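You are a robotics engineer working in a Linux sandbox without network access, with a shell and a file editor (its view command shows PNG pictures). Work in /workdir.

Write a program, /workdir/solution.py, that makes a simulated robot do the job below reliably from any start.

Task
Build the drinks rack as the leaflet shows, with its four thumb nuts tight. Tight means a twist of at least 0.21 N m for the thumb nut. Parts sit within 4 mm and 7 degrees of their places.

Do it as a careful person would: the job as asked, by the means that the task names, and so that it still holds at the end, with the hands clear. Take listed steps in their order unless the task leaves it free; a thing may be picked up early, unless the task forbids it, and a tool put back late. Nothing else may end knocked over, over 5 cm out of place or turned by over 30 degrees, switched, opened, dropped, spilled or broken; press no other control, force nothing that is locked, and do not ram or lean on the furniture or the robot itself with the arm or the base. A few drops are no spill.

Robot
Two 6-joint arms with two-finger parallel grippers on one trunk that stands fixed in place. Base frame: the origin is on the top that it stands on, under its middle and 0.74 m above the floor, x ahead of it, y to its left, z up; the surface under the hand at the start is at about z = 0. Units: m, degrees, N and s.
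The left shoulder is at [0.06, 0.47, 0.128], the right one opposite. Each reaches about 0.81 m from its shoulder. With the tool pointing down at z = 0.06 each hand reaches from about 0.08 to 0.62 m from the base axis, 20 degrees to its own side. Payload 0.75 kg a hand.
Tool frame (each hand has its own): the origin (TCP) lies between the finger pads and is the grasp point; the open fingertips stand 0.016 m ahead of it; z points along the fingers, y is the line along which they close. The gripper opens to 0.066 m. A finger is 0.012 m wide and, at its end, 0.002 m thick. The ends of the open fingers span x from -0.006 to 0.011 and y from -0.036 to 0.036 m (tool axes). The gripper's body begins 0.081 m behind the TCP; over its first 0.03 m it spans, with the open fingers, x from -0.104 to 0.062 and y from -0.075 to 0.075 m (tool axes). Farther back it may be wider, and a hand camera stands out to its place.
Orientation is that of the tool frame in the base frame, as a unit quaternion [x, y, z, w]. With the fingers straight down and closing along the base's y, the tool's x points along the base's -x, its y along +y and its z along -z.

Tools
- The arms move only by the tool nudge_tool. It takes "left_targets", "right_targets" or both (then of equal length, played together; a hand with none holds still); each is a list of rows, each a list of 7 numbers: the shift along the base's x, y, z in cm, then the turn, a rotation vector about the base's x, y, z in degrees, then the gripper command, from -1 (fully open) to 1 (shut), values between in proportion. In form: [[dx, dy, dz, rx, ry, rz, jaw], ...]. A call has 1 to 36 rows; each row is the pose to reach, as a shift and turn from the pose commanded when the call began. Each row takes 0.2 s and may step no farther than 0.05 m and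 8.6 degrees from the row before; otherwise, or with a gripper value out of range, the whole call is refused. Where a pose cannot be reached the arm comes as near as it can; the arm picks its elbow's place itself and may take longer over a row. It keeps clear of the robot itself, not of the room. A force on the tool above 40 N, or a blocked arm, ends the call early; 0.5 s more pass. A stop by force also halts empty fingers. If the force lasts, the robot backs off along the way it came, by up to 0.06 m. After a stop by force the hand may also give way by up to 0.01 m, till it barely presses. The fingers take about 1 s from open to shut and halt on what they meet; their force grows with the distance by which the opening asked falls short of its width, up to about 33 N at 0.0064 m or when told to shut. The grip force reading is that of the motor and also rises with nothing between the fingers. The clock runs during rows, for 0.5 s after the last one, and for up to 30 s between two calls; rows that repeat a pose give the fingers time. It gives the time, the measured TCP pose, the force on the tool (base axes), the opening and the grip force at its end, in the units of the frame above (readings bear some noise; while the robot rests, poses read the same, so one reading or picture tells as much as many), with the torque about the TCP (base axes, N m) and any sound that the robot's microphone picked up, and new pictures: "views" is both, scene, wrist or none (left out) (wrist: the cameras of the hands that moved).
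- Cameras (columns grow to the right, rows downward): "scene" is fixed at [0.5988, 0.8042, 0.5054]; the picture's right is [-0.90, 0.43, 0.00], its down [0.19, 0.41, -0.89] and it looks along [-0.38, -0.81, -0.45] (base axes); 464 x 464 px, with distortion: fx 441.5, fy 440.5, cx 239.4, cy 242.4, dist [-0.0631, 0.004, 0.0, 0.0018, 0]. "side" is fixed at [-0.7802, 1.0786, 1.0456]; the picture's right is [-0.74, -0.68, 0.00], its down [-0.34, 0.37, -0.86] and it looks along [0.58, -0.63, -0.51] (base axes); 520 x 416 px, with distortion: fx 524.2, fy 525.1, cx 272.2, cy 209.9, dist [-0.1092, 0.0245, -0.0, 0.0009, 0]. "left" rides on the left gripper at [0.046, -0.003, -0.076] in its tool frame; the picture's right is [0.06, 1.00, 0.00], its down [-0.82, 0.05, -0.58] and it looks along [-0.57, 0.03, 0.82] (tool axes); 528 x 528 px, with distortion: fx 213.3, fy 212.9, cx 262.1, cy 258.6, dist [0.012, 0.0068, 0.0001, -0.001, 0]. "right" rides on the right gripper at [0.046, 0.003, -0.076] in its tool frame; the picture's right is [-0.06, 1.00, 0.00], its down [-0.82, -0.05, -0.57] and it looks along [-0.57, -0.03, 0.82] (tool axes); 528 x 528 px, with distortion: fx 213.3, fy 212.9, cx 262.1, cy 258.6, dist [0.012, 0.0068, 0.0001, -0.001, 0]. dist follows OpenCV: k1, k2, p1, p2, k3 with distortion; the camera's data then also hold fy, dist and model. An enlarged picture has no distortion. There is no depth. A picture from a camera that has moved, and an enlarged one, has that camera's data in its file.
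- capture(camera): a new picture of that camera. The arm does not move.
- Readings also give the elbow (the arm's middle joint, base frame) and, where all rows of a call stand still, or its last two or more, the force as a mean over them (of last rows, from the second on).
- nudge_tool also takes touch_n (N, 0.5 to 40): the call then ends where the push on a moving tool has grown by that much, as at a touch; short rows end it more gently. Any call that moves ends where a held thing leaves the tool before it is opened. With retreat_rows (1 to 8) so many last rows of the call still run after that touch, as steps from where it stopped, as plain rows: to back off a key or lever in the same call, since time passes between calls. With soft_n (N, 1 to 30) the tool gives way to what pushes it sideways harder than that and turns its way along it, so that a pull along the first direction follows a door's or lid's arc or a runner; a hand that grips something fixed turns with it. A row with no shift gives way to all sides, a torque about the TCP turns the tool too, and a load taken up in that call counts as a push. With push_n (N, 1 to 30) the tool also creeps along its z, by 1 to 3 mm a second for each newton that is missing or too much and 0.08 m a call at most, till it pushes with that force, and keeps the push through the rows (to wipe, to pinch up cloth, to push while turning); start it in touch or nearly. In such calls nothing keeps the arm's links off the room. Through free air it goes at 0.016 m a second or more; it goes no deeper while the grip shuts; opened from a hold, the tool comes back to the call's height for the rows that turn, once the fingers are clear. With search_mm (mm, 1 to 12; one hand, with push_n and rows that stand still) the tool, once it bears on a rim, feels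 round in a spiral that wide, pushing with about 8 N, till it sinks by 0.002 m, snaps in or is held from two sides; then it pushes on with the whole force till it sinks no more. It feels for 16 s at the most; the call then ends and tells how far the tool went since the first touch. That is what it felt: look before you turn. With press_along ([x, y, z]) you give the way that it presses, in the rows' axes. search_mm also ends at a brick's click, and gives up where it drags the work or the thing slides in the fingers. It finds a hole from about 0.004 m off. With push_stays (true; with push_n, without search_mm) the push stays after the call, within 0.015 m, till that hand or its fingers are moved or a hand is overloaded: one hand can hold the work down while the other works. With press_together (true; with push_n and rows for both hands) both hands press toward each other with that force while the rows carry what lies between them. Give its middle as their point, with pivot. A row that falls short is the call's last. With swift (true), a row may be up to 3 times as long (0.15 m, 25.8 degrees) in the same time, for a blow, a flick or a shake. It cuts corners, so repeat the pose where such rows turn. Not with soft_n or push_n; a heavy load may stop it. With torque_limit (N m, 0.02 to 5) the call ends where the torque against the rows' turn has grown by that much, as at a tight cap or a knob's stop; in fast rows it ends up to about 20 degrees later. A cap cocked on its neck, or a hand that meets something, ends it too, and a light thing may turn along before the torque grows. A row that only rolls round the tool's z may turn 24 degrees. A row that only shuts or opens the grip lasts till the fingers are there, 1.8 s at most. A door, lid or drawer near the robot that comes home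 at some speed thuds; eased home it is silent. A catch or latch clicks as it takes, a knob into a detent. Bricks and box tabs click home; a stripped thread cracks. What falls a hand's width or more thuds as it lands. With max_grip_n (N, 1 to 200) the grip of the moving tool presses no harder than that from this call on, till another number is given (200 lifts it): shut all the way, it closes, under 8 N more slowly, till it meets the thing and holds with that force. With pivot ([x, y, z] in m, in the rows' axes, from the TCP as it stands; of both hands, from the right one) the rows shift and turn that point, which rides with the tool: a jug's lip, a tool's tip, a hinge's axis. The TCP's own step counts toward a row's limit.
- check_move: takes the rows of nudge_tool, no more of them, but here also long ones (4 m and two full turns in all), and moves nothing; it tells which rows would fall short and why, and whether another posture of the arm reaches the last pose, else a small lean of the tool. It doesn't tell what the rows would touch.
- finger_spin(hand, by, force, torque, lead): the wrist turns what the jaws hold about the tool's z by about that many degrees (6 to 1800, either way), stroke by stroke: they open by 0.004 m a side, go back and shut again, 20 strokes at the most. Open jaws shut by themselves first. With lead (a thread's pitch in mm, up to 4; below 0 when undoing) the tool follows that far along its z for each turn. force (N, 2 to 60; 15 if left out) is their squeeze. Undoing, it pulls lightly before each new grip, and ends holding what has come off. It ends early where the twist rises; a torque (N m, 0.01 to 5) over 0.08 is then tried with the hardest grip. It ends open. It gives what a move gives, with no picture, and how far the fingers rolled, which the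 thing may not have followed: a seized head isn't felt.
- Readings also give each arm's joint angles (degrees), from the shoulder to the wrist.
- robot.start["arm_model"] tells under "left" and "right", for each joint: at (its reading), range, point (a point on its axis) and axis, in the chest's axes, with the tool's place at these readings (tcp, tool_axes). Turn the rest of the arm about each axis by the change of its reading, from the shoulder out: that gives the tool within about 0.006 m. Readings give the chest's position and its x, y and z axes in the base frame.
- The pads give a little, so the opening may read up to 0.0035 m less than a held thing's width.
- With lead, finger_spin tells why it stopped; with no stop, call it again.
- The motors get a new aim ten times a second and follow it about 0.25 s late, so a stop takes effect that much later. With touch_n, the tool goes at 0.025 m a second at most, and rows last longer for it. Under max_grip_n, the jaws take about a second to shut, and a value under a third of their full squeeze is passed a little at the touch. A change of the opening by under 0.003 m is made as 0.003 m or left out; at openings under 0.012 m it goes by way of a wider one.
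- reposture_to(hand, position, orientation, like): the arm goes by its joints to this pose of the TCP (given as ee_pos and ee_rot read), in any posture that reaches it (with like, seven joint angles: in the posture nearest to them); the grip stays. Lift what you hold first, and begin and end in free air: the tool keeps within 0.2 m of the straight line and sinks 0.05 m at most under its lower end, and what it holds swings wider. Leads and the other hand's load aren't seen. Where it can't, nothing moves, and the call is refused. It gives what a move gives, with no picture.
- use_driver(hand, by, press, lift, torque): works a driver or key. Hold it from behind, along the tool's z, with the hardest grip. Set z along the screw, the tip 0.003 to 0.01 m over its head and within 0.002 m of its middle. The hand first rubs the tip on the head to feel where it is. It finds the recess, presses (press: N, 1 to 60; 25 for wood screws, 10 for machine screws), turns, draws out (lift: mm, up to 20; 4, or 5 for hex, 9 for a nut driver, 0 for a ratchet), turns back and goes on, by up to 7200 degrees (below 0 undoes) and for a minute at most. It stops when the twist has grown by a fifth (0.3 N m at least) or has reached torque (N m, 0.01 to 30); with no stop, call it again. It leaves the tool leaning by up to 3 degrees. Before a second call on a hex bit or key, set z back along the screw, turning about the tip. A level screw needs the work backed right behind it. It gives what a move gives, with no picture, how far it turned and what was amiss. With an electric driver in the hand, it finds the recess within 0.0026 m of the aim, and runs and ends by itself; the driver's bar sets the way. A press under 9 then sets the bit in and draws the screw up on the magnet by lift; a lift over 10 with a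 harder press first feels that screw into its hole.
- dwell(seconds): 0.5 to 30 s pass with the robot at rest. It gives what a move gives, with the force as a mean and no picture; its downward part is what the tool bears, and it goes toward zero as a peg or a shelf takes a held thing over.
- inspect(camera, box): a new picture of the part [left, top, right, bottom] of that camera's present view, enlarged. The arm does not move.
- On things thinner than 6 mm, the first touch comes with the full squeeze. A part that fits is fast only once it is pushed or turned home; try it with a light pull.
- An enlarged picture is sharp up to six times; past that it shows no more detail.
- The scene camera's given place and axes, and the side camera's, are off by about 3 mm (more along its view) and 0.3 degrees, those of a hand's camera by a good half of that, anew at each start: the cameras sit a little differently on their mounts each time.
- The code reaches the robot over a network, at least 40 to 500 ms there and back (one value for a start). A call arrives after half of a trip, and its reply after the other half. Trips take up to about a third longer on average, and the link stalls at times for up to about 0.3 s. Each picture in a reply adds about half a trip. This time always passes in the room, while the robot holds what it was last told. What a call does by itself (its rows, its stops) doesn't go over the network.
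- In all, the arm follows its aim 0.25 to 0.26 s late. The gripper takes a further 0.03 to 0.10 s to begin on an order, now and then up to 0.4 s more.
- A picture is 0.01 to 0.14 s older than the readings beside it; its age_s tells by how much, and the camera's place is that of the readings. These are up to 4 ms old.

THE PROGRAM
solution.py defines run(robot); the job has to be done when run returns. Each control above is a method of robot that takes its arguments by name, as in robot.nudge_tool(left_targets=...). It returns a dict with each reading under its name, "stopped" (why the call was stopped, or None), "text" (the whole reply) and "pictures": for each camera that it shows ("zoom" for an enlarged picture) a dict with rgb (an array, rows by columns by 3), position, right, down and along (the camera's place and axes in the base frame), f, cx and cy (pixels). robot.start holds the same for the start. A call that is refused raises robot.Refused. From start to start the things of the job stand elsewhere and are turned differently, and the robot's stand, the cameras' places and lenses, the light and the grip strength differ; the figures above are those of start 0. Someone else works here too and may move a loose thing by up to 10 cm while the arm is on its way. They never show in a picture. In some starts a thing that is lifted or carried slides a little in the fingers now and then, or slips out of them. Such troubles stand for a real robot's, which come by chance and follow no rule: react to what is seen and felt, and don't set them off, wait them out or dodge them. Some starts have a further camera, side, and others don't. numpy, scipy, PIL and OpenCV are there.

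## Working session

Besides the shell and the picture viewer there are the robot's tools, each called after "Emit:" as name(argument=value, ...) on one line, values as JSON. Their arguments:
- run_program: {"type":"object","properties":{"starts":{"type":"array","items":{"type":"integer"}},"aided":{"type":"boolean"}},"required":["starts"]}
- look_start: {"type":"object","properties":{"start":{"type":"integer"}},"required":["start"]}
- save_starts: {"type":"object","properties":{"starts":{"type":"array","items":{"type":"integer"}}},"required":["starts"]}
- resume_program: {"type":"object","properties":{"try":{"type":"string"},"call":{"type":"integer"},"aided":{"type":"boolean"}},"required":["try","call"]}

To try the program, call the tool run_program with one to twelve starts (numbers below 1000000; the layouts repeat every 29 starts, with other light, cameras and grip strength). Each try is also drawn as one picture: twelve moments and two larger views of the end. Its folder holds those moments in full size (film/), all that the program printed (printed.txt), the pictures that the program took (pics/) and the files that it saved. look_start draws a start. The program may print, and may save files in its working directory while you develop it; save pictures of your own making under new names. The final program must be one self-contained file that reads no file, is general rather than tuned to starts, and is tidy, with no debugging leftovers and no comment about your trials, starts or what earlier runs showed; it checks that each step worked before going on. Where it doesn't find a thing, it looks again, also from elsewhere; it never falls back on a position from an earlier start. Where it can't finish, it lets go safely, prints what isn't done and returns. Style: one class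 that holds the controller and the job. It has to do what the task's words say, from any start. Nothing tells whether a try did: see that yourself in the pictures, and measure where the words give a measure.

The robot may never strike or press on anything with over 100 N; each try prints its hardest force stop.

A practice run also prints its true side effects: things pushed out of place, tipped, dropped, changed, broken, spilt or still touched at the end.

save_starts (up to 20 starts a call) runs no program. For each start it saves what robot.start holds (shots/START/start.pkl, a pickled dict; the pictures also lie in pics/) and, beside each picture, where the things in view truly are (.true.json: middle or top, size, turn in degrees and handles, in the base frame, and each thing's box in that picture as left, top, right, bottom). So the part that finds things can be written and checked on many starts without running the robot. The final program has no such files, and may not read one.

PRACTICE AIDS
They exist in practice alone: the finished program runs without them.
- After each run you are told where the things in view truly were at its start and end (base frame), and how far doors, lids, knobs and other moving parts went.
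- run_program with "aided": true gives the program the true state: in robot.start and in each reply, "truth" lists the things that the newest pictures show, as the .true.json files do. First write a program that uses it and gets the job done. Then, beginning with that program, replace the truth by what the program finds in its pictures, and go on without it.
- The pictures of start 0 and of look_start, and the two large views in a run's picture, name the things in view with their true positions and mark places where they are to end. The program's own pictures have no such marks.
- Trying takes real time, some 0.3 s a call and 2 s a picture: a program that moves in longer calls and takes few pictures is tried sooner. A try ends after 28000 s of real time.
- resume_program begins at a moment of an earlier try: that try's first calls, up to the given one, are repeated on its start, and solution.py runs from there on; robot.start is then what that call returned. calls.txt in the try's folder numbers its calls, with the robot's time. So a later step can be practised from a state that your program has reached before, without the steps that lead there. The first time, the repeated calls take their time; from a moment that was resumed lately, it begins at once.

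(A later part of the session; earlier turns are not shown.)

```bash
cd /workdir; sed -n 1,300p dev/skills.py
```

```text
from search import *
U = np.array([1000] * 3 + [1 / DEG] * 3)

# Doubt on a part's pose between the pads, and what is added to it because the part may slide there.
GRIPPED = np.array([1 * MM, .35 * MM, 1.3 * MM, .6 * DEG, 1.7 * DEG, .9 * DEG])
SLIDING = np.array([3 * MM, .1 * MM, 4 * MM, .15 * DEG, 5 * DEG, .15 * DEG])
SEATED = doubts(1, 1, 1.5, 1.5)
# Tool poses from which the left hand (and, mirrored, the right) looks over the table: place, yaw and tilt.
LOOKOUTS = (((.34, .38, .32), 0, 0), ((.29, .14, .30), -30, 5), ((.36, .12, .26), -90, 10), ((.20, .10, .30), -70, 0),
            ((.24, .24, .30), -160, -5), ((.22, .28, .32), 0, -10), ((.44, .30, .27), -10, 5), ((.34, .44, .30), 70, 0))
# Where (mm, in its own axes) the tool may stand before a grip, in the order of liking.
STAND_OFFS = ((-15, 0, -70), (0, 0, -70), (15, 0, -60), (0, 0, -45), (0, 0, -30), (0, 25, -70), (0, -25, -70),
              (-35, 0, -70), (35, 0, -70), (0, 0, -110))
SIGHT = spin(1, -12 * DEG)[:, 2]
# Flat parts show badly to the hand that holds them, so the other hand looks at their face: its axis.
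FACES = dict(divider=1, sign=0, deck=2, **{colour: 0 for colour in TAG_COLOURS})
# Poses that look much the same as the true one: half turns (axis, height of their centre in mm) and shifts.
ALIKE = {kind: [twist(np.r_[0, 0, 0, np.pi * np.eye(3)[axis]], height * MM * UP) for axis, height in turns]
         for kind, turns in dict(nut=[(0, 10)], post=[(0, 70), (0, 80), (0, 90)], deck=[(2, 0)], divider=[(0, 25)],
                                 sign=[(0, 30), (1, 30), (2, 0)], **{c: [(0, 15)] for c in TAG_COLOURS}).items()}
ALIKE['post'] += [pose(.02 * UP), pose(-.02 * UP)]
# Thumb nuts: the height of one that bears on the deck, its thread's pitch, the wrist's sweep in a stroke,
# the twist (N m) that is asked for, and the rise in the wrist's torque that is aimed at.
NUT_SPAN, OFF_AXIS = NUT_WIDTH + .02, 2.5 * MM
NUT_SEAT, PITCH, SWEEP, ASKED, TIGHT = (FLOOR - 1.2) * MM, 1 * MM, 290 * DEG, .21, .31


class Skills(Search):
    def travel(self, arm, q, corners=None):
        """Takes the arm to the posture q through free air, by the given corners or by a way that it finds."""
        if arm.lost or arm.aim is None:
            with suppress(self.robot.Refused):
                self.reposture(arm, arm.q)
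        if corners is None and q is not None:
            corners = self.route(arm, q)
        if corners is None:
            raise RuntimeError('there is no clear way')
        path, step = [arm.q], .04 if self.held(arm) is None else .028
        for corner in corners:
            path += self.between(path[-1], corner, step)
        if (not self.follow(arm, path[1:-1] + [q + share * (path[-2] - q) for share in (.4, .12, 0)])
                and np.linalg.norm((q - arm.q) * JOINT_REACH) > .025):
            raise RuntimeError('the arm was stopped on its way')

    def park(self, arm):
        q = self.posture(arm, pose(arm.shoulder + (.24, -.03 * np.sign(arm.shoulder[1]), .19), pointing(0, 0)))
        if np.abs(q - arm.q).max() > .1:
            self.travel(arm, q)

    def glide(self, arm, T, step=.008, push=None, free=True):
        """Takes the tool straight to T, or leaned as little as it takes to get there."""
        T = self.eased(arm, T)
        path = None if T is None else self.line(arm, self.where(arm), T, step)
        if path is None:
            raise RuntimeError('a place is out of reach')
        if not self.follow(arm, path, push, free) and free and push is None:
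            raise RuntimeError('the hand was stopped on its way')

    def miss(self, arm, T, point):
        """How far a point (in the tool's frame) and the tool's axes are from where they are with the tool at T."""
        now = self.where(arm)
        return np.r_[apply(now, point) - apply(T, point), turn_of(now @ inverse(T))]

    def line_up(self, arm, T, back, point, within=.7 * MM, turned=.8 * DEG, short=np.inf):
        """Nears T from the side of back in short steps, so that no joint turns round, until it ends in line."""
        for attempt in range(3):
            for distance in (.015, .010, .005, 0)[attempt == 0:]:
                self.glide(arm, pose(distance * back) @ T)
            miss = self.miss(arm, self.eased(arm, T), point)
            self.log('  lined up', miss * U)
            if (np.linalg.norm(np.cross(miss[:3], back)) < within and np.linalg.norm(miss[3:]) < turned
                    and abs(miss[:3] @ back) < short):
                return

    def set_fingers(self, arm, opening):
        arm.opening = float(np.clip(opening, 0, FULL_OPEN))
        self.play(arm, [self.resting_aim(arm) if arm.rest is None else arm.rest] * 6)

    # ------------------------------------------------------------ looking

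    def go_and_see(self, arm, targets, distance, tilts=(0, 20, 40), liking=lambda sight: 0):
        """Takes a free hand to where its camera sees some things or points best, from a direction that is liked."""
        centre = np.mean([(t if isinstance(t, np.ndarray) else self.corners(t)).mean(0) for t in targets], 0)
        room, choices = self.obstacles(arm), []
        for yaw, tilt, away in product(range(0, 360, 20), tilts, distance * np.array([1, 1.3, 1.65])):
            axes = pointing(yaw * DEG, tilt * DEG)
            T = pose(centre - axes @ (away * SIGHT + arm.mount[:3, 3]), axes)
            q = self.posture(arm, T, 3 * DEG)
            if q is not None and self.clearance(arm, q, room, FULL_OPEN) > .03:
                sight = np.mean([self.seen(arm, T, target) for target in targets]) + liking(axes @ SIGHT)
                choices.append((1.3 * sight - away - .02 * np.abs(q - arm.q).sum(), q))
        for _, q in sorted(choices, key=lambda choice: -choice[0])[:3]:
            arm.opening = FULL_OPEN
            if (corners := self.route(arm, q, [.022])) is not None:
                self.travel(arm, q, corners)
                return True
        return False

    def watch(self, arm, thing, *more, earlier=()):
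        """Takes a free hand to where it sees a thing from the side: before its face, or else unlike earlier cameras."""
        corners = self.corners(thing)
        face = self.where(thing)[:3, FACES[thing.kind]] if thing.kind in FACES else np.zeros(3)
        used = [unit(corners.mean(0) - camera[:3, 3]) for camera in earlier]

        def liking(sight):
            facing = sight @ face if thing.kind == 'sign' else abs(sight @ face)
            return (.2 if used else .8) * facing - 3 * sum(max(sight @ way - .75, 0) for way in used)

        return self.go_and_see(arm, [thing, *more], .12 + .45 * np.ptp(corners, axis=0).max(), (12, 25, 38, 50), liking)

    def nearest_arm(self, point):
        return self.left if point[1] > 0 else self.right

    def seek(self, thing):
        """Looks for a lost thing in or on the place that it was bound for, and round where it came down."""
        errand, last = thing.errand, thing.last[:3, 3]
        arm = self.nearest_arm(last)
        if (thing.fallen and errand is not None and errand.parent is not None
                and np.hypot(*((self.where(errand.parent) @ errand.slot)[:3, 3] - last)[:2]) < .05):
            axis, angle = (0, 13) if thing.kind in TAG_COLOURS else (0, 4) if thing.kind == 'sign' else (1, 8)
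            more = [(-1, 0)] if thing.kind == 'nut' else [(1, 2), (1, -2)] * (thing.kind in TAG_COLOURS)
            guesses = [raised(errand.slot, share * DEPTH[thing.kind]) @ pose(axes=spin(axis, tilt * angle * DEG))
                       for share, tilt in [(1, 0), (0, 0), (.5, 1), (.5, -1), *more]]
            for eye in (arm, self.other(arm)):
                self.believe(thing, guesses[0], doubts(4, 2.5, 3, 3), errand.parent)
                self.park(self.other(eye))
                if self.watch(eye, thing):
                    if self.measure(self.photograph(eye, self.corners(thing), .04), thing, guesses[1:], least=.65):
                        self.log('check', thing)
                        return
            thing.T = thing.parent = None
        radius, views = .09, ((arm, self.floor(last), .25), (arm, 0, .34))
        if thing is self.deck:
            radius, views = .17, ((arm, 0, .4), (self.other(arm), 0, .4))
        for eye, level, distance in views:
            ring = np.array([(*last[:2], level) + spin(2, a) @ (radius, 0, .01) for a in np.arange(8) * np.pi / 4])
            if thing.T is None:
                self.park(self.other(eye))
                if self.go_and_see(eye, [ring], distance, liking=lambda sight: -sight[2] * (.8 if thing is self.deck else .3)):
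                    self.scan(eye)

    def scan(self, arm):
        """Looks round from where the hand is, and follows up any sign of a fallen part."""
        view = self.look_round(arm)
        fallen = {thing.kind: thing for thing in self.everything if thing.T is None and thing.fallen}
        for thing, clue in [(thing, self.clues(view, thing)) for thing in fallen.values()]:
            if not self.hunt(thing, [clue]):
                thing.T = None

    def hunt(self, thing, clues):
        """Adds pictures from other sides until they agree on a fallen part's pose and its edges show there."""
        eye = None
        while True:
            T, score = self.tumbled_guess(thing, clues)
            self.believe(thing, T, doubts(3, 3, 5, 5))
            if eye is not None and self.in_the_open(thing):
                view = self.photograph(eye, self.corners(thing), .025)
                if self.measure(view, thing, [T @ S for S in ALIKE[thing.kind]], least=.65, count=40):
                    self.log('FOUND', thing.kind, apply(thing.T, middle_of(thing)) * 1000, thing.T[:3, 2])
                    self.log('check', thing)
                    return True
            if score < .025 or len(clues) > 3:
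                return False
            eye = self.nearest_arm(T[:3, 3] * (-1 if len(clues) == 3 and abs(T[1, 3]) < .2 else 1))
            self.park(self.other(eye))
            if not self.watch(eye, thing, earlier=[clue.camera for clue in clues]):
                return False
            view, thing.T = self.photograph(eye, self.corners(thing), .07), None
            for plate in (self.base, self.tray):
                self.measure(view, plate, count=100)
            clues.append(self.clues(view, thing))

    def survey(self, wanted, thorough=False):
        """Looks from one place after another, until the wanted things are known."""
        def found():
            return all(self.known(thing) for thing in wanted)

        for thing in wanted:
            if thing.T is None and thing.last is not None:
                self.seek(thing)
        for jitter, arm in product((0, 1), self.arms):
            side = np.sign(arm.shoulder[1])
            for thing in wanted:
                thing.fallen |= bool(jitter) and thing.T is None and thing.last is not None
            for k, (place, yaw, tilt) in enumerate(LOOKOUTS):
                if found() and not (thorough and not jitter and k < 5):
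                    break
                x, y, z, turned = jitter * self.random.uniform((-.07, -.07, 0, -50), (.07, .07, .05, 50))
                T = pose(np.multiply(place, (1, side, 1)) + (x, y, z), pointing((side * yaw + turned) * DEG, tilt * DEG))
                q = self.posture(arm, T)
                self.park(self.other(arm))
                if q is not None and self.clearance(arm, q, self.obstacles(arm), FULL_OPEN) > .015:
                    arm.opening = FULL_OPEN
                    self.travel(arm, q)
                    self.scan(arm)
        if not found():
            raise RuntimeError('not found: ' + ', '.join(thing.kind for thing in wanted if not self.known(thing)))

    def letter_is_upright(self, view, tag):
        """Whether the letter, which is printed toward a tag's top, shows at the believed end."""
        T = inverse(self.camera(view.arm)) @ self.where(tag)
        y, z = np.meshgrid(np.arange(-12, 12, .25), np.arange(4, 26.1, .25))
        points = apply(T, np.dstack([0 * y - 5.8 * np.sign(T[:3, 3] @ T[:3, 0]), y, z]) * MM)
        pixels = project(view, points).astype(np.float32)
        pale = cv2.remap(view.image.min(2) / view.image.max(2), pixels[..., 0], pixels[..., 1], cv2.INTER_LINEAR)
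        self.log('  letter', z[pale >= (np.median(pale) + pale.max()) / 2].mean() - z.mean())
        return z[pale >= (np.median(pale) + pale.max()) / 2].mean() > z.mean()

    def orient(self, view, thing):
        """Chooses among the poses that look alike. True if the believed one was wrong."""
        believed = thing.T
        if thing.kind in TAG_COLOURS:
            merits = [self.letter_is_upright(view, thing), .5]
        elif thing.kind == 'divider':
            merits = [self.where(thing)[2, 2], 0]
        else:
            merits = []
            for thing.T in [believed] + [believed @ S for S in ALIKE[thing.kind]]:
                fit = self.compare(view, thing)
                merits.append(fit.count * (fit.score - .5) + 3 * (thing.T is believed))
        self.log('  merits', np.array(merits, float))
        thing.T = believed
        if np.argmax(merits):
            self.believe(thing, believed @ ALIKE[thing.kind][np.argmax(merits) - 1], doubts(1.5, 1.5, 2, 2), thing.parent)
            self.measure(view, thing, least=.45)
        return np.argmax(merits) > 0

    def examine(self, thing):
        """Takes another look at a fallen part, and tells which way round it lies."""
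        if thing.parent is None:
            eye = self.nearest_arm(self.where(thing)[:3, 3])
            self.park(self.other(eye))
            self.watch(eye, thing)
            self.loosen(thing, doubts(1.5, 1.5, 2, 2))
            view = self.photograph(eye, self.corners(thing))
            if not self.measure(view, thing, least=.5):
                self.lose(thing)
                raise RuntimeError(f'the {thing.kind} is not where it seemed to be')
            self.orient(view, thing)
            self.log('EXAMINED', thing.kind, apply(thing.T, middle_of(thing)) * 1000, thing.T[:3, 2])
            self.log('check', thing)
        thing.fallen = False

    def gauge(self, arm, thing, view=None):
        """Measures how a thing sits in the fingers, where it may have slid down."""
        if view is None:
            view = self.photograph(arm, self.corners(thing), .02)
        self.loosen(thing, SLIDING, pose(PAD))
        down = -self.where(arm)[2, :3] * [1, 0, 1]
        lengths = dict(nut=(.006,), deck=(.007,)).get(thing.kind, (.007, .014, .021, .028))
        if thing is self.deck:
            self.loosen(thing, doubts(0, 0, .5, .5), pose(PAD))
        self.measure(view, thing, [pose(down * length) @ thing.T for length in lengths], enough=.8)
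        self.log('check', thing)
        self.log('  in hand', untwist(thing.T @ arm.grip.T, PAD) * U)

    def surroundings(self, parent, slot):
        """Points round a place on the rack."""
        if np.abs(slot[:2, 3]).max() < MM:
            return apply(self.where(parent), np.array([(*at, z) for at in CORNERS for z in (46, 90, 130)]) * MM)
        ticks = (-.05, 0, .05)
        return apply(self.where(parent), np.clip(slot[:3, 3] + list(product(ticks, ticks, (.008,))),
                                                 parent.shape.low, parent.shape.high))

    def take_aim(self, eye, arm, thing, parent, near):
        """Measures a held thing and the part of the rack that it goes into."""
        if parent is not None and thing is not self.deck:
            self.track(self.photograph(arm, near, .03), parent)
        if eye is arm:
            self.gauge(arm, thing)
            return
        view = self.photograph(eye, np.r_[near, self.corners(thing)], .02)
        self.track(view, parent)
        for post in self.things:
            if thing is self.deck and post.kind == 'post':
                self.measure(view, post)
        self.gauge(arm, thing, view)
        self.measure(self.photograph(arm, self.corners(thing), .02), thing)
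        self.log('  in hand 2', untwist(thing.T @ arm.grip.T, PAD) * U)

    # ------------------------------------------------------------ handling

    def locate(self, arm, thing):
        """Measures a thing that is about to be taken; drops it from what is known if it isn't there."""
        leaning = np.abs(self.where(thing)[2, :3]).max() < .99
        self.loosen(thing, doubts(2.5, 1.5, 4, 4) if leaning else
                    doubts(2.5, .2, .3, 4) if thing.parent is None else doubts(.4, .1, .3, .3))
        view = self.photograph(arm, self.corners(thing), .03)
        if thing.parent is not None:
            self.track(view, thing.parent)
        if not self.measure(view, thing, least=.45 if leaning else .5):
            self.lose(thing, fallen=self.where(thing)[2, 2] < .99 or self.where(thing)[2, 3] > .006)
            raise RuntimeError(f'the {thing.kind} is not where it was')
        self.log('check', thing)

    def approach(self, arm, thing, grip):
        """A clear posture short of a grip, from which the thing is looked at."""
        T, room, best = self.where(thing) @ grip.T, self.obstacles(arm, both=False), (-np.inf, None)
        for back in STAND_OFFS:
            above = self.eased(arm, T @ pose(np.array(back) * MM))
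```

```bash
cd /workdir; sed -n 301,600p dev/skills.py
```

```text
            if above is not None and best[0] < 4 * MM:
                q = self.posture(arm, above)
                best = max(best, (self.clearance(arm, q, room, FULL_OPEN), q), key=lambda entry: entry[0])
        return best[1]

    def move_aside(self, thing):
        """Takes a part for which there is no plan to a free spot, held in whatever way it can be, if any."""
        pinch = self.pinch(thing)
        if pinch is None:
            return False
        arm, grip = pinch.arm, pinch.grip
        self.log('PINCH', thing.kind, arm.name, grip.tilt, round(grip.width, 3), round(pinch.cost, 1), pinch.place[:3, 3])
        self.park(self.other(arm))
        arm.opening, arm.grip = FULL_OPEN, grip
        self.travel(arm, self.approach(arm, thing, grip))
        self.locate(arm, thing)
        here, arm.opening = self.where(thing), pinch.opening
        for back in (.03, .015, .007, 0):
            self.glide(arm, here @ grip.T @ pose((0, 0, -back)), free=False)
        self.set_fingers(arm, 0)
        self.log('  pinched', arm.width, self.miss(arm, here @ grip.T, PAD) * U)
        grip.width = max(arm.width + MM, 5 * MM)
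        if not self.holds(arm):
            raise RuntimeError(f'the fingers missed the {thing.kind}')
        to_tool = inverse(self.where(arm))
        self.believe(thing, to_tool @ here, doubts(2, .5, 1, 10), arm, to_tool @ pose(here[:3, 3]))
        thing.origin, thing.errand = (None, here), None
        self.glide(arm, raised(self.where(arm), .04), free=False)
        self.put(arm, thing, None, pinch.place)
        return True

    def take(self, arm, thing, grip):
        """Closes the fingers on a thing, which may be in the other hand. Gives the tool's pose."""
        arm.opening, arm.grip = FULL_OPEN, grip
        self.travel(arm, self.approach(arm, thing, grip))
        if thing.parent is self.other(arm):
            self.measure(self.photograph(arm, self.corners(thing), .03), thing, least=.7)
            T, arm.opening = self.where(thing) @ grip.T, min(grip.width + .018, FULL_OPEN)
        else:
            self.locate(arm, thing)
            T = self.where(thing) @ grip.T
            arm.opening = self.fits(arm, T, grip, self.obstacles(arm, [thing], both=False)) or grip.width + .01
        self.glide(arm, T @ pose((0, 0, -.028)))
        if thing.parent is None:
            self.locate(arm, thing)
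            T = self.where(thing) @ grip.T
        self.line_up(arm, T @ pose((0, 0, -.006)), -T[:3, 2], PAD, within=1.2 * MM, turned=1.5 * DEG)
        self.glide(arm, T, free=False)
        self.set_fingers(arm, 0)
        self.log('  gripped', arm.width, arm.squeeze, self.miss(arm, T, PAD) * U)
        if not self.holds(arm):
            raise RuntimeError(f'the fingers missed the {thing.kind}')
        off = untwist(inverse(self.where(arm)) @ T, PAD) * [1, 0, 1, 0, 1, 0]
        self.believe(thing, twist(off, PAD) @ inverse(grip.T), GRIPPED, arm, pose(PAD))
        return T

    def pick(self, arm, thing, grip):
        parent = thing.parent
        T = self.take(arm, thing, grip)
        thing.origin = parent, inverse(self.where(parent)) @ T @ inverse(grip.T)
        self.glide(arm, raised(T, DEPTH[thing.kind]), .006, free=False)
        self.glide(arm, raised(T, DEPTH[thing.kind] + .025), .012, free=False)
        if thing.kind not in ('divider', 'sign'):
            self.gauge(arm, thing)

    def hand_over(self, thing, plan):
        """Passes a held thing to the other hand, which takes it by its usual grip."""
        giver, taker = plan.take.arm, plan.put.arm
        self.travel(giver, self.posture(giver, plan.meeting @ plan.take.grip.T))
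        self.gauge(giver, thing)
        if self.watch(taker, thing):
            view = self.photograph(taker, self.corners(thing), .03)
            self.gauge(giver, thing, view)
            believed = thing.T
            if thing.kind in ('sign', 'post', 'nut') and self.orient(view, thing):
                thing.origin = thing.origin[0], thing.origin[1] @ inverse(believed) @ thing.T
                raise RuntimeError(f'the {thing.kind} is the other way round')
        self.take(taker, thing, plan.put.grip)
        thing.origin = thing.errand.parent, thing.errand.slot
        self.let_go(giver)
        self.park(giver)

    def let_go(self, arm):
        self.set_fingers(arm, max(arm.opening, arm.width + .013))
        self.glide(arm, self.where(arm) @ pose((0, 0, -.03)), free=False)
        self.glide(arm, self.where(arm) @ pose((0, 0, -.035)), .015, free=False)

    def end_on(self, arm, hover):
        """A way that brings the deck lengthwise over the posts, where a fall would leave it face up; or None."""
        along = self.base.T[:3, 1]
        offset = along @ (self.where(arm) - hover)[:3, 3]
        path = self.line(arm, pose(np.sign(offset) * .35 * along) @ hover, hover, .045) if abs(offset) > .2 else None
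        room, load = self.obstacles(arm), self.load(arm)
        if path is None or any(self.clearance(arm, q, room, arm.width, load) < .006 for q in path):
            return None
        corners = self.route(arm, path[0])
        self.log('END ON', corners is not None)
        return corners and corners + path[1:]

    def put(self, arm, thing, parent, slot):
        """Sets a held thing into its slot on parent, or down on the table, and lets go of it."""
        depth, eye, drift = DEPTH[thing.kind], arm, np.zeros(3)
        near = None if parent is None else self.surroundings(parent, slot)
        fine = (.4 * MM, .2 * DEG) if thing is self.deck else (.7 * MM, 1 * DEG)

        def tool(height):
            return pose(drift + height * UP) @ self.where(parent) @ slot @ inverse(thing.T)

        def miss():
            return self.miss(arm, tool(0), thing.T[:3, 3])

        def short():
            feet = np.c_[CORNERS, [FLOOR] * 4] * MM if thing is self.deck else np.zeros((1, 3))
            return max(self.miss(arm, tool(0), point)[2] for point in apply(thing.T, feet))

        hover = self.eased(arm, tool(depth + .028))
        if hover is None:
            raise RuntimeError('a place is out of reach')
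        corners = self.end_on(arm, hover) if thing is self.deck and parent is not None else None
        self.travel(arm, self.posture(arm, hover), corners)
        for attempt in range(8 if thing.kind == 'nut' else 5):
            if eye is arm and parent is not None and (thing.kind in FACES or attempt == 2):
                if self.watch(self.other(arm), thing, near):
                    eye = self.other(arm)
            if attempt in (2, 4) and parent is not None:
                self.loosen(self.base, doubts(2, 0, 0, .5))
                self.track(self.photograph(eye), parent)
            self.take_aim(eye, arm, thing, parent, near)
            if eye is not arm:
                self.glide(arm, tool(depth + .018))
                self.take_aim(eye, arm, thing, parent, near)
            if parent is not None:
                self.line_up(arm, tool(depth + .004), UP, thing.T[:3, 3], *fine)
            for push in (None, -5 * UP):
                self.glide(arm, tool(max(depth - .007, 0)), .004, free=False, push=push)
                self.log('  entered', miss() * U, self.reply[arm.name + '_ft_force'])
                if miss()[2] < depth - .003:
                    self.glide(arm, tool(0), .005, push=-4 * UP)
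                    self.log('  seated', miss() * U, self.reply[arm.name + '_ft_force'])
                    break
            self.take_aim(eye, arm, thing, parent, near)
            self.log('  short', miss() * U)
            tipped = thing.kind == 'nut' and parent is not None and np.linalg.norm(miss()[3:5]) > 5 * DEG
            if short() < (.009 if thing is self.deck else .003) and not tipped:
                break
            if thing.kind == 'nut':
                drift = spin(2, attempt * 144 * DEG)[0] * (1.5 if attempt < 5 else .7) * MM
            else:
                drift = np.clip(drift + miss()[:3], -1.5 * MM, 1.5 * MM) * [1, 1, 0] * (attempt % 2 == 0)
            self.glide(arm, raised(self.where(arm), .03) if tipped else tool(depth + .028), free=False)
            if tipped:
                raise RuntimeError('the nut has tipped in the fingers')
        else:
            raise RuntimeError(f'the {thing.kind} does not go in')
        self.believe(thing, slot, SEATED, parent)
        self.let_go(arm)
        self.confirm(thing, None if eye is arm and thing.kind in FACES else eye)

    @staticmethod
    def sits(thing, slot):
        off = untwist(inverse(slot) @ thing.T, middle_of(thing))
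        return (max(np.hypot(*off[:2]), off[2]) < 3.2 * MM
                and np.linalg.norm(off[3:5] if thing.kind == 'nut' else off[3:]) < 6 * DEG)

    def confirm(self, thing, eye=None):
        """Makes sure that a thing sits where it is believed to; looks from elsewhere before it says otherwise."""
        parent, slot, seen = thing.parent, thing.T, None
        nearest = self.nearest_arm(self.where(thing)[:3, 3])
        for attempt, eye in list(enumerate((eye, nearest, self.other(nearest))))[eye is None:]:
            self.believe(thing, slot, SEATED, parent)
            if attempt:
                self.park(self.other(eye))
                if not self.watch(eye, thing):
                    continue
            view = self.photograph(eye, self.corners(thing), .03)
            if parent is not None:
                self.track(view, parent)
            if self.measure(view, thing, [raised(slot, .005)] * (thing.kind in FACES)):
                seen = thing.T
                self.log('check', thing)
                self.log('  placed', untwist(inverse(slot) @ thing.T, middle_of(thing)) * U)
                if parent is None or self.sits(thing, slot):
                    return
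        if seen is None:
            self.lose(thing, fallen=True)
        else:
            self.believe(thing, seen, SEATED, parent)
        raise RuntimeError(f'the {thing.kind} does not sit in its place')

    # ------------------------------------------------------------ nuts

    def roll(self, arm, angle, step=6 * DEG, **options):
        """Turns the wrist until it reads angle, nodding so that a gripped nut stays in place. False if stopped."""
        aim, nod = arm.rest if arm.aim is None else arm.aim, OFF_AXIS / HAND * (arm.opening == 0)
        arm.rest = np.r_[arm.rest[:5], angle]
        angles = np.linspace(arm.q[5], angle, int(abs(angle - arm.q[5]) / step) + 2)[1:]
        return self.play(arm, [np.r_[aim[:4], aim[4] + nod * (np.cos(aim[5]) - np.cos(a)), a] for a in angles], **options)

    def wrist_torque(self, arm):
        return -self.where(arm)[:3, 2] @ self.reply[arm.name + '_ft_torque']

    def grip_nut(self, arm, nut):
        """Takes hold of a nut on its stud, with the wrist turned back. False if it didn't show there."""
        def tool(height):
            foot = self.where(nut)[:3, 3] + max(NUT_SEAT + 2 * MM - nut.T[2, 3], 0) * UP
            axes = pointing(np.arctan2(*(foot - arm.shoulder)[1::-1]), 0) @ spin(2, -SWEEP / 2)
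            return pose(foot + (height + .0125) * UP - axes @ (OFF_AXIS, 0, PAD[2]), axes)

        def miss():
            return self.miss(arm, tool(0), PAD)[:3]

        arm.opening = NUT_SPAN
        if np.linalg.norm(miss()) > .03:
            self.travel(arm, self.posture(arm, self.eased(arm, tool(.04))))
            self.glide(arm, tool(.015))
        else:
            if miss()[2] < -2 * MM:
                self.glide(arm, raised(self.where(arm), .015), free=False)
            self.roll(arm, -SWEEP / 2, 16 * DEG)
        self.loosen(self.base, doubts(.8, 0, 0, .2))
        self.loosen(nut, doubts(.3, .4, .5, 0))
        if not self.measure(self.photograph(arm, self.corners(nut), .02), nut, least=.45):
            self.let_go(arm)
            self.confirm(nut, arm)
            return False
        if np.hypot(*miss()[:2]) > 1.5 * MM or not -2.5 * MM < miss()[2] < (2.5 + 1.5 * (nut.T[2, 3] > NUT_SEAT + MM)) * MM:
            self.line_up(arm, tool(0), UP, PAD, 1.2 * MM, 2 * DEG, 1.8 * MM)
        self.set_fingers(arm, 0)
        if nut.T[2, 3] > NUT_SEAT + 4.5 * MM:
            self.glide(arm, raised(self.where(arm), -1.5 * MM), push=-4 * UP)
        self.log('  SCREW height', round(nut.T[2, 3] * 1000 - FLOOR, 2), 'miss', self.miss(arm, tool(0), PAD) * U, arm.width, arm.squeeze)
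        return True

    def wrench(self, arm, nut):
        """One stroke on a gripped nut; gives the highest twist that it bore.

        Near the deck the wrist goes in small steps, as its torque is only read well at rest."""
        slack = (nut.T[2, 3] - NUT_SEAT - .6 * MM) / PITCH * 2 * np.pi
        start, width, twists = arm.q[5], arm.width, [0]
        while arm.q[5] < SWEEP / 2 - 5 * DEG and self.holds(arm) and arm.width > width - MM:
            free = min(start + slack, SWEEP / 2)
            if len(twists) > 1 and twists[-1] < .07 and free > arm.q[5] + 20 * DEG:
                if not self.roll(arm, free, torque_limit=.1):
                    slack = 0
                    continue
                arm.idle.append(self.wrist_torque(arm))
            else:
                self.roll(arm, arm.q[5] + (12 if twists[-1] < .07 else 6 if twists[-1] < .18 else 4) * DEG)
            twists.append(self.wrist_torque(arm) - np.median(arm.idle))
            if twists[-1] > TIGHT - .05:
                self.take_readings(self.robot.dwell(seconds=.5))
                twists[-1] = (twists[-1] + self.wrist_torque(arm) - np.median(arm.idle)) / 2
            self.log('    twist', round((arm.q[5] - start) / DEG), round(twists[-1], 3), arm.width, np.round(self.reply[arm.name + '_ft_force'], 0), round(np.median(arm.idle), 3))
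            if twists[-1] > TIGHT or max(twists[:-2], default=0) > max(.18, *twists[-2:]):
                break
        nut.T = raised(nut.T, -PITCH * (arm.q[5] - start) / (2 * np.pi))
        self.set_fingers(arm, NUT_SPAN)
        return max(twists)

    def tighten(self, arm, nut):
        """Runs a nut down its stud and pulls it tight: to the aim, or several times as hard as the fingers can."""
        surplus = 0
        for _ in range(18):
            if self.grip_nut(arm, nut):
                most = self.wrench(arm, nut)
                surplus += max(most - ASKED, 0)
                if (most > TIGHT or surplus > .15) and nut.T[2, 3] < NUT_SEAT + 1.5 * MM:
                    self.let_go(arm)
                    return
        raise RuntimeError('a nut does not get tight')
```

```bash
cd /workdir; cat dev/job.py; cat dev/devlog.py; cat /tmp/dryA.txt /tmp/dryB.txt
```

```text
from skills import *


class Job(Skills):
    def __init__(self, robot):
        self.wake_up(robot)
        self.furnish()
        self.troubles = (RuntimeError, robot.Refused)
        self.base, self.deck, self.tray, self.leaflet = map(self.new_thing, ('base', 'deck', 'tray', 'leaflet'))
        for kind, places in (('divider', TRAY_DIVIDERS), ('post', TRAY_POSTS), ('sign', [(0, 0)])):
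            for at in places:
                self.new_thing(kind, pose(np.r_[at, 8] * MM), doubts(.5, .1, .3, .5), self.tray)
        for kind in TAG_COLOURS + ('nut',) * 4:
            self.new_thing(kind)
        self.deck_home = None
        self.write_steps()

    # ------------------------------------------------------------ the job

    def write_steps(self):
        base, deck = self.base, self.deck
        steps = ([(kind, base, (*at, FLOOR)) for kind, at in zip(TAG_COLOURS[:3], TAG_SLOTS)]
                 + [('divider', base, (*at, FLOOR)) for at in DIVIDER_SLOTS]
                 + [('post', base, (*at, FLOOR)) for at in CORNERS]
                 + [('check', base, (0, 0, 0)), ('deck', base, (0, 0, 153))]
                 + [('nut', deck, (*at, FLOOR + 6)) for at in CORNERS]
                 + [('sign', deck, (*SIGN_SLOT, FLOOR))]
                 + [('divider', deck, (*at, FLOOR)) for at in DIVIDER_SLOTS]
                 + [(kind, deck, (*at, FLOOR)) for kind, at in zip(TAG_COLOURS[3:], TAG_SLOTS)]
                 + [('check', deck, (0, 0, 0))])
        self.steps = [Record(kind=kind, parent=parent, slot=pose(np.array(at) * MM), thing=None, done=False, tries=0)
                      for kind, parent, at in steps]

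    def goals(self, step):
        turns = TURNS.get(step.kind, 2)
        return [self.where(step.parent) @ step.slot @ pose(axes=spin(2, 2 * np.pi * k / turns)) for k in range(turns)]

    def spare(self, kinds):
        return [thing for thing in self.everything
                if thing.kind in kinds and not any(thing is step.thing for step in self.steps)]

    def carry(self, thing, plan, parent):
        """Takes a thing to the planned place on parent, or on the table."""
        self.log('PLAN', thing.kind, plan.take.arm.name, plan.put.arm.name, 'tilt', plan.take.grip.tilt, round(plan.take.grip.width, 3), round(plan.cost, 1), parent is None, self.where(thing)[:3, 3] * 1000, plan.place[:3, 3] * 1000)
        thing.errand = Record(arm=plan.put.arm, parent=parent, slot=inverse(self.where(parent)) @ plan.place)
        try:
            self.park(self.other(plan.take.arm))
            self.pick(plan.take.arm, thing, plan.take.grip)
            if plan.put.arm is not plan.take.arm:
                self.hand_over(thing, plan)
            self.put(plan.put.arm, thing, parent, thing.errand.slot)
        except self.troubles:
            plan.put.grip.cost += .7
            raise

    def find(self, things):
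        """Makes sure that it is known where the things are, and which way up."""
        self.survey(things)
        for thing in things:
            if thing.fallen:
                self.examine(thing)

    def bring_forward(self):
        """Takes the small parts that the rack is going to hide to the table's front."""
        for thing in self.spare(SMALL):
            self.find([thing])
            x, y, _ = (inverse(self.base.T) @ self.where(thing))[:3, 3]
            if x > .05 and abs(y) < .2:
                plan = self.plan(thing, list(islice(self.halts(thing), 72)))
                if plan is not None:
                    self.carry(thing, plan, None)

    def fetch(self, step):
        """Takes a spare part to the step's place, or to a halt on its way there."""
        spare = self.spare([step.kind])
        self.find([step.parent] + spare)
        slots = [inverse(self.where(step.parent)) @ goal for goal in self.goals(step)]
        for thing in spare:
            if thing.parent is step.parent and any(self.sits(thing, slot) for slot in slots):
                thing.errand.slot = next(slot for slot in slots if self.sits(thing, slot))
                self.confirm(thing)
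                step.thing = thing
                return
        for group in filter(None, ([thing for thing in spare if self.out_of_order(thing)], spare)):
            plans = [(plan, thing) for thing in group if (plan := self.plan(thing, self.goals(step))) is not None]
            if plans:
                break
            if self.move_aside(group[self.random.integers(len(group))]):
                return
        else:
            raise RuntimeError(f'the {step.kind} is out of reach')
        plan, thing = min(plans, key=lambda entry: entry[0].cost)
        self.carry(thing, plan, None if plan.halt else step.parent)
        if not plan.halt:
            step.thing = thing

    def on_rack(self, thing):
        """Whether a spare part lies on the rack, where it is in the way."""
        return (np.abs((inverse(self.base.T) @ self.where(thing))[:2, 3]) < self.base.shape.high[:2]).all()

    def out_of_order(self, thing):
        """Whether a spare part lies where or as it shouldn't, so that it is to be taken first."""
        return self.on_rack(thing) or thing.parent is None and (thing.kind not in SMALL or thing.T[2, 2] < .9)

    def clear_rack(self):
        """Takes the deck, if it has fallen among the lower parts, by way of the posts back to where it lay."""
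        deck = self.deck
        self.find([deck])
        if deck.parent is None and self.on_rack(deck):
            seats = self.goals(next(step for step in self.steps if step.kind == 'deck'))
            for goals, parent in ((seats, self.base), ([self.deck_home], None)):
                plan = self.plan(deck, goals)
                if plan is not None:
                    self.carry(deck, plan, None if plan.halt else parent)
        elif self.deck_home is None:
            self.deck_home = deck.T

    def check(self, parent):
        """Looks over the parts that stand on a plate, and takes up the step of any that has left its place again."""
        for step in self.steps:
            if step.parent is parent and step.done and step.kind not in ('check', 'deck', 'nut'):
                thing = step.thing
                self.believe(thing, thing.errand.slot, SEATED, parent)
                near = [arm for arm in self.arms if self.seen(arm, self.where(arm), thing) > .4
                        and np.linalg.norm((self.camera(arm) - self.where(thing))[:3, 3]) < .3]
                step.thing, step.done = None, False
                self.confirm(thing, near[0] if near else None)
                step.thing, step.done = thing, True

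    def carry_out(self, step):
        if step.kind == 'check':
            self.clear_rack()
            if step.parent is self.deck or self.deck.parent is None:
                self.check(step.parent)
            step.done = True
            return
        if step.kind == 'post':
            self.bring_forward()
        if step.thing is None or step.thing.T is None:
            step.thing = None
            self.fetch(step)
        if step.thing is not None:
            if step.kind == 'nut':
                self.tighten(step.thing.errand.arm, step.thing)
            step.done = True

    def recover(self):
        """After a mishap: puts back what a hand holds, draws the hands back and doubts where the plates are."""
        for arm in self.arms:
            thing = self.held(arm)
            try:
                if thing is not None:
                    self.put(arm, thing, *thing.origin)
            except self.troubles as trouble:
                self.log('TROUBLE in recovery', trouble)
                if thing.parent is arm:
                    self.lose(thing, fallen=True)
            try:
                if self.clearance(arm, arm.q, self.obstacles(arm), arm.width) < .02 or arm.opening < .01:
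                    self.let_go(arm)
            except self.troubles as trouble:
                self.log('TROUBLE in recovery', trouble)
                arm.lost = True
        for thing in (self.base, self.tray):
            if thing.T is not None:
                self.loosen(thing, doubts(2, 0, 0, 1))
        for step in self.steps:
            if step.kind == 'check' and self.deck.fallen:
                step.done = False

    def build(self):
        """Goes through the leaflet's steps in order, trying each again until it has worked."""
        surveyed = False
        while (step := next((step for step in self.steps if not step.done), None)) and step.tries < 14:
            step.tries += 1
            try:
                if not surveyed:
                    surveyed = True
                    self.survey(self.everything, thorough=True)
                self.carry_out(step)
            except self.troubles as trouble:
                self.log('TROUBLE', trouble)
                print(f'Trying again: {trouble}.')
                self.recover()
            if step.done:
                self.caution = 0
                self.log('step')
        for arm in self.arms:
            try:
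                self.park(arm)
            except self.troubles as trouble:
                print(f'The {arm.name} hand stays where it is: {trouble}.')
        left = [f'{step.kind} on the {step.parent.kind}' for step in self.steps if not step.done]
        print('Not done: ' + ', '.join(left) + '.' if left else 'The rack is built.')
"""Development logging mix-in."""
from job import *
import pickle,time,os
from PIL import Image
np.set_printoptions(precision=2,suppress=True,linewidth=200)
U=np.array([1000]*3+[1/DEG]*3)
def draw(view,*edges):
    im=(255*(view.rgb/255.)**.7).astype(np.uint8).copy()
    for e in edges:
        for k,u in enumerate(getattr(e,'at',e.pixels)):
            ok=hasattr(e,'found') and e.found[k]
            cv2.circle(im,tuple(np.round(u*16).astype(int).tolist()),14,(0,255,0) if ok else (255,0,0),-1,cv2.LINE_AA,4)
    return im
class Log:
    out=None; npic=0; save_fits=True
    def say(s,*a):
        if s.out is None: s.out=open('out.txt','w',buffering=1)
        print(f"{s.reply['time_s']:6.1f} #{getattr(s.robot,'calls',0)}",*a,file=s.out)
    def log(s,what,*a):
        if what=='picture': a[0].rgb=a[1]['rgb']
        elif what=='measure':
            view,thing,fit=a
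            if not hasattr(view,'n'): s.npic+=1; view.n=s.npic; view.edges=[]
            view.edges.append(fit.edge)
            if fit.count>=12:
                s.say(f'  pic{view.n}',view.arm.name,thing.kind,f'score {fit.score:.2f} n {fit.count} surprise {fit.surprise:.1f}',fit.step*U,'' if fit.good else 'REJECT')
            if s.save_fits: Image.fromarray(draw(view,*view.edges)).save(f'fit{view.n:03d}.jpg',quality=88)
        elif what=='reply':
            arm,r=a
            extra=[l for l in r['text'].split('\n') if l and not l.startswith(('time_s','left_','right_','chest','left joints','right joints','stopped in','head pan')) and 'joints allow' not in l]
            if r['stopped'] or extra: s.say('  REPLY',arm.name,r['stopped'],extra)
            th=s.held(arm) if hasattr(s,'held') else None
            if th is not None and getattr(s,'spying',0):
                tr=[t for t in s.robot.r.inspect(camera=arm.name,box=[100,20,428,348]).get('truth',[]) if th.kind in t['name']]; s.robot.calls+=1
                T=s.where(arm); c=apply(s.where(th),(th.shape.low+th.shape.high)/2)
                if tr:
                    t=min(tr,key=lambda t:np.linalg.norm(np.array(t['centre'])-c)); s.say('     true in hand',apply(inverse(T),t['centre'])*1000,'tilt',t['tilt'],'w',arm.width,'z',round(t['centre'][2]*1000))
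        elif what=='check':
            th=a[0]; T=s.where(th); c=apply(T,(th.shape.low+th.shape.high)/2)
            tr=[t for t in getattr(s.robot,'truth',[]) if th.kind in t['name']]
            if tr:
                t=min(tr,key=lambda t:np.linalg.norm(np.array(t['centre'])-c))
                s.say('  TRUTH',th.kind,'est-true',(c-t['centre'])*1000,'yaw',round((np.degrees(np.arctan2(T[1,0],T[0,0]))-t['yaw']+45)%90-45,1),'tilt',round(np.degrees(np.arccos(min(1,T[2,2]))),1),t.get('tilt'))
        elif what=='step': s.save()
        elif what=='trail':
            arm,q,d=a
            if getattr(s,'verbose',0): s.say('  trail',arm.name,untwist(links(arm.q)[6]@inverse(links(q)[6]),links(q)[6][:3,3])*U,d,arm.trail[:,1]/DEG)
        else: s.say(what,*a)

class Spy:
    """Passes calls on to the robot and keeps the newest truth."""
    def __init__(s,robot): s.r=robot; s.start=robot.start; s.Refused=robot.Refused; s.truth=robot.start.get('truth',[]); s.calls=0
    def __getattr__(s,name):
        f=getattr(s.r,name)
        def call(**k):
            r=f(**k); s.calls+=1
            if name=='inspect' and 'truth' in r: s.truth=r['truth']
            return r
        return call
def _save(s):
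    n=s.robot.calls+getattr(s,'offset',0); s.say('SAVED',n)
    pickle.dump({k:v for k,v in vars(s).items() if k not in('robot','out','grips','troubles')}|{'reply':{k:v for k,v in s.reply.items() if k!='pictures'}},open(f'state{n}.pkl','wb'))
def _load(s,path):
    vars(s).update(pickle.load(open(path,'rb'))); vars(s).setdefault('caution',0); vars(s).setdefault('deck_home',None); s.offset=int(path.split('state')[-1][:-4])
    if len(s.steps)==20:
        s.steps.insert(9,Record(kind='check',parent=s.base,slot=np.eye(4),thing=None,done=s.steps[9].done)); s.steps.append(Record(kind='check',parent=s.deck,slot=np.eye(4),thing=None,done=False))
    for st in s.steps: vars(st).setdefault('tries',0)
    for a in s.arms: vars(a).setdefault('casts',[])
    for t in s.everything:
        t.shape=SHAPES[t.kind]; vars(t).setdefault('errand',None); vars(t).setdefault('fallen',False)
        if t.last is not None and t.last.ndim==1: t.last=pose(t.last)
Log.save=_save; Log.restore=_load
def resumed(cls,robot,path):
    s=cls.__new__(cls); s.robot=Spy(robot); s.restore(path); s.troubles=(RuntimeError,robot.Refused); s.grips={k:grips_for(k) for k in DEPTH}
    return s
def _peek(s,point,name,half=22):
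    p=s.robot.start['pictures'].get('scene') or s.robot.capture(camera='scene')['pictures']['scene']
    u=apply(inverse(s.camera_pose(p)),point); u=u[:2]/u[2]; u=u*(1-.063*(u@u))*p['f']+[p['cx'],p['cy']]
    x,y=np.clip(u,half,463-half).astype(int).tolist()
    Image.fromarray(s.robot.inspect(camera='scene',box=[x-half,y-half,x+half,y+half])['pictures']['zoom']['rgb']).save(name+'.png')
Log.peek=_peek
100 True 24 s slowest 1.3 dist 70 []
101 True 26 s slowest 0.7 dist 72 []
```

```bash
cd /workdir; ls runs/047_start108 | head -50; grep -n "PLAN\|TROUBLE\|SAVED\|placed" runs/047_start108/out.txt | head -40; cat dev/dry.py
```

```text
calls.txt
film
film.png
fit001.jpg
fit002.jpg
fit003.jpg
fit004.jpg
fit005.jpg
fit006.jpg
fit007.jpg
fit008.jpg
fit009.jpg
fit010.jpg
fit011.jpg
fit012.jpg
fit013.jpg
fit014.jpg
fit015.jpg
fit016.jpg
fit017.jpg
fit018.jpg
fit019.jpg
fit020.jpg
fit021.jpg
fit022.jpg
fit023.jpg
fit024.jpg
fit025.jpg
fit026.jpg
fit027.jpg
fit028.jpg
fit029.jpg
fit030.jpg
fit031.jpg
fit032.jpg
fit033.jpg
fit034.jpg
fit035.jpg
fit036.jpg
fit037.jpg
fit038.jpg
fit039.jpg
fit040.jpg
fit041.jpg
fit042.jpg
fit043.jpg
fit044.jpg
fit045.jpg
fit046.jpg
fit047.jpg
87:  91.7 #48 PLAN green left left tilt 0 0.012 0.1 False [116.46 101.72  -0.03] [296.97  19.61  17.98]
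125: 155.4 #87   placed [ 0.88  0.04 -0.44  0.48  2.59  0.67]
126: 155.4 #87 SAVED 87
127: 155.4 #87 PLAN blue right right tilt -10 0.012 0.3 False [  94.29 -286.65    0.  ] [297.89 -67.    18.02]
182: 245.2 #136 TROUBLE the blue does not sit in its place
189: 258.9 #139 PLAN blue right right tilt 0 0.012 0.1 False [297.5  -73.4   22.09] [297.55 -68.74  18.03]
225: 309.6 #171   placed [-0.15 -0.19 -0.14  0.09  0.38  0.37]
226: 309.6 #171 SAVED 171
227: 309.6 #171 PLAN purple right right tilt -10 0.036 2.5 False [ 454.39 -261.25   -0.01] [ 297.65 -153.02   18.05]
263: 366.0 #205   placed [-0.78 -0.21  0.14 -0.29  0.19 -0.3 ]
264: 366.0 #205 SAVED 205
265: 366.0 #205 PLAN divider right right tilt 0 0.005 0.1 False [ 294.72 -470.93    7.97] [361.73 -24.98  18.05]
296: 430.3 #242   placed [ 0.35 -0.18 -0.   -0.51  0.15 -0.17]
297: 430.3 #242 SAVED 242
298: 430.3 #242 PLAN divider right right tilt 0 0.005 0.1 False [ 294.81 -418.54    7.95] [ 361.92 -110.9    18.04]
336: 487.8 #274   placed [ 0.37  0.05 -0.15 -0.31  0.09  0.19]
337: 487.8 #274 SAVED 274
338: 487.8 #274 PLAN post right right tilt 40 0.02 2.9 False [ 494.83 -305.69    7.99] [415.73  77.08  18.06]
360: 545.1 #309   placed [ 0.35 -0.05 -0.29 -0.11  0.18 -0.07]
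361: 545.1 #309 SAVED 309
362: 545.1 #309 PLAN post right right tilt 20 0.02 0.6 False [ 494.9  -479.62    7.98] [303.68  77.02  18.1 ]
391: 603.3 #343   placed [ 0.11  0.42 -0.43 -0.11  0.16 -0.33]
392: 603.3 #343 SAVED 343
393: 603.3 #343 PLAN post right right tilt 0 0.02 0.0 False [ 494.81 -421.64    7.97] [ 415.82 -213.05   18.01]
424: 646.1 #368   placed [-0.3  -0.08  0.39  0.01 -0.27 -0.01]
425: 646.1 #368 SAVED 368
426: 646.1 #368 PLAN post right right tilt 0 0.02 0.1 False [ 494.61 -363.72    7.99] [ 303.79 -213.16   18.02]
457: 688.0 #393   placed [-0.28 -0.02 -0.72  0.01 -0.08 -0.24]
458: 688.0 #393 SAVED 393
462: 700.4 #396   placed [ 0.93  0.41  0.18 -0.07  0.48  0.19]
466: 700.4 #397   placed [-0.13 -0.36 -0.06 -0.23 -0.82 -0.47]
470: 700.4 #398   placed [-1.34  0.35  0.17 -2.06 -2.6  -0.69]
474: 700.4 #399   placed [-0.43  0.23 -0.15 -0.13  0.01  0.13]
478: 700.4 #400   placed [-0.61  0.86  1.02 -1.26 -2.02 -0.34]
481: 710.1 #402   placed [ 0.45 -0.76 -0.8   0.23  0.2   0.18]
484: 710.1 #403   placed [ 0.54  0.53 -1.61 -0.14  0.21 -0.52]
487: 721.7 #406   placed [ 0.34  0.26 -1.09 -0.22  0.09  0.02]
490: 721.7 #407   placed [-0.46 -0.39  0.04  0.46 -0.09 -0.21]
491: 721.7 #407 SAVED 407
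492: 721.7 #407 TROUBLE the deck is out of reach
"""Planning only: an ideal robot that sees everything."""
import os; os.environ['OMP_NUM_THREADS']='1'
import sys; sys.path.insert(0,'/workdir/dev')
from devlog import *
import fake,traceback
class Rb:
    Refused=KeyError
class Dry(Log,Job):
    quiet=True; noise=1.
    def say(s,*a):
        s.lines.append(' '.join(map(str,a)))
        if not s.quiet: print(*a)
    def log(s,what,*a):
        if what in('PLAN','PINCH','TROUBLE','TROUBLE in recovery','END ON'): s.say(what,*a)
    def follow(s,arm,path,push=None,free=True):
        s.dist+=sum(np.linalg.norm((b-a)*JOINT_REACH) for a,b in zip([arm.q]+list(path),path))
        arm.q=path[-1]+s.dice.normal(size=6)*.05*DEG*s.noise; arm.aim=arm.rest=arm.q; arm.lost=False
        if arm.opening>0 and s.held(arm) is None: arm.width=arm.opening
        return True
    def reposture(s,arm,q): pass
    def set_fingers(s,arm,opening):
        arm.opening=float(np.clip(opening,0,FULL_OPEN)); arm.width=arm.grip.width-MM if opening==0 else arm.opening
    def photograph(s,arm,*a): return Record(arm=arm)
    def measure(s,*a,**k): return True
    def track(s,*a): pass
    def orient(s,*a): return False
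    def survey(s,*a,**k): pass
    def tighten(s,arm,nut):
        nut.T=raised(nut.T,NUT_SEAT-nut.T[2,3]); s.grip_nut(arm,nut); s.set_fingers(arm,NUT_SPAN); s.let_go(arm)
    def route(s,arm,goal,*a):
        t=time.time(); r=super().route(arm,goal,*a); s.slowest=max(s.slowest,time.time()-t)
        if r is None and s.keep: s.keep(s,arm,goal)
        return r
    keep=None; slowest=0; dist=0
def from_state(run,n):
    r=Rb(); r.start={}; s=resumed(Dry,r,f'/workdir/runs/{run}/state{n}.pkl'); s.lines=[]; s.dice=np.random.default_rng(0); return s
def fresh(seed):
    k=seed%29; r=Rb(); r.start=pickle.load(open(f'/workdir/shots/{k}/start.pkl','rb')); s=Dry(r); s.lines=[]; d=s.dice=np.random.default_rng(seed)
    tr=fake.truth(k); sg=[t for t in tr if 'sign' in t['name']][0]['centre']; off=np.r_[d.normal(size=2)*.004,0]
    z=doubts(1,.1,.1,.2); s.believe(s.base,pose(off+[sg[0]-.045,sg[1]+.325,0]),z); s.believe(s.tray,pose(off+[sg[0],sg[1],0]),z)
    s.believe(s.leaflet,s.base.T@pose((.18,d.uniform(-.03,.03),0),spin(1,30*DEG)),z)
    t=[t for t in tr if 'deck' in t['name']][0]; s.believe(s.deck,pose(off+np.array(t['centre'])*[1,1,0],spin(2,(t['yaw']+90)*DEG)),z)
    for a in s.arms: a.errors[:18]=d.normal(size=18)*ARM_DOUBT[:18]*.7
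    for th in s.spare(SMALL):
        room=s.obstacles(s.left,both=False); keep=np.arange(len(room.centres))>0
        for f in('centres','axes','halves'): setattr(room,f,getattr(room,f)[keep])
        while True:
            p=d.uniform((.0,-.53,.01),(.62,.45,.01)); sh=[np.hypot(*(p-a.shoulder)[:2]) for a in s.arms]
            if th.kind=='nut' and p[1]<.05 or th.kind!='nut' and (p[0]>.52 or p[1]>.39): continue
            if min(sh)<.128 or min(sh)>.62 or np.hypot(*p[:2])<.082: continue
            if s.gap(np.r_[p,0][None],room)>(.028 if th.kind=='nut' else .033): break
        s.believe(th,pose(p*[1,1,0],spin(2,d.uniform(0,6.3))),z)
    return s
def go(s):
    import io,contextlib
    with contextlib.redirect_stdout(io.StringIO()): s.build()
    return all(st.done for st in s.steps)
def dump(s,name):
    pickle.dump({k:v for k,v in vars(s).items() if k not in('robot','out','grips','troubles','keep')}|{'reply':{}},open(name,'wb'))
if __name__=='__main__':
    os.makedirs('/workdir/runs/dry',exist_ok=True)
    for seed in range(int(sys.argv[1]),int(sys.argv[2]),int(sys.argv[3]) if len(sys.argv)>3 else 1):
        t=time.time(); s=fresh(seed)
        def keep(s,arm,goal):
            if s.held(arm) is not None: s.failed=(arm.name,goal); dump(s,f'/workdir/runs/dry/state{seed}.pkl')
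        s.keep=keep
        try: ok=go(s)
        except Exception: ok=traceback.format_exc()
        bad=[]
        for i,l in enumerate(s.lines):
            if l.startswith(('TROUBLE','PINCH')):
                e=(l[:60],next((p[:34] for p in s.lines[i::-1] if p.startswith('PLAN')),''))
                if e not in bad: bad.append(e)
        print(seed,ok,round(time.time()-t),'s slowest',round(s.slowest,1),'dist',round(s.dist),bad[:5],flush=True)
        if ok is not True: dump(s,f'/workdir/runs/dry/state{100000+seed}.pkl')
```

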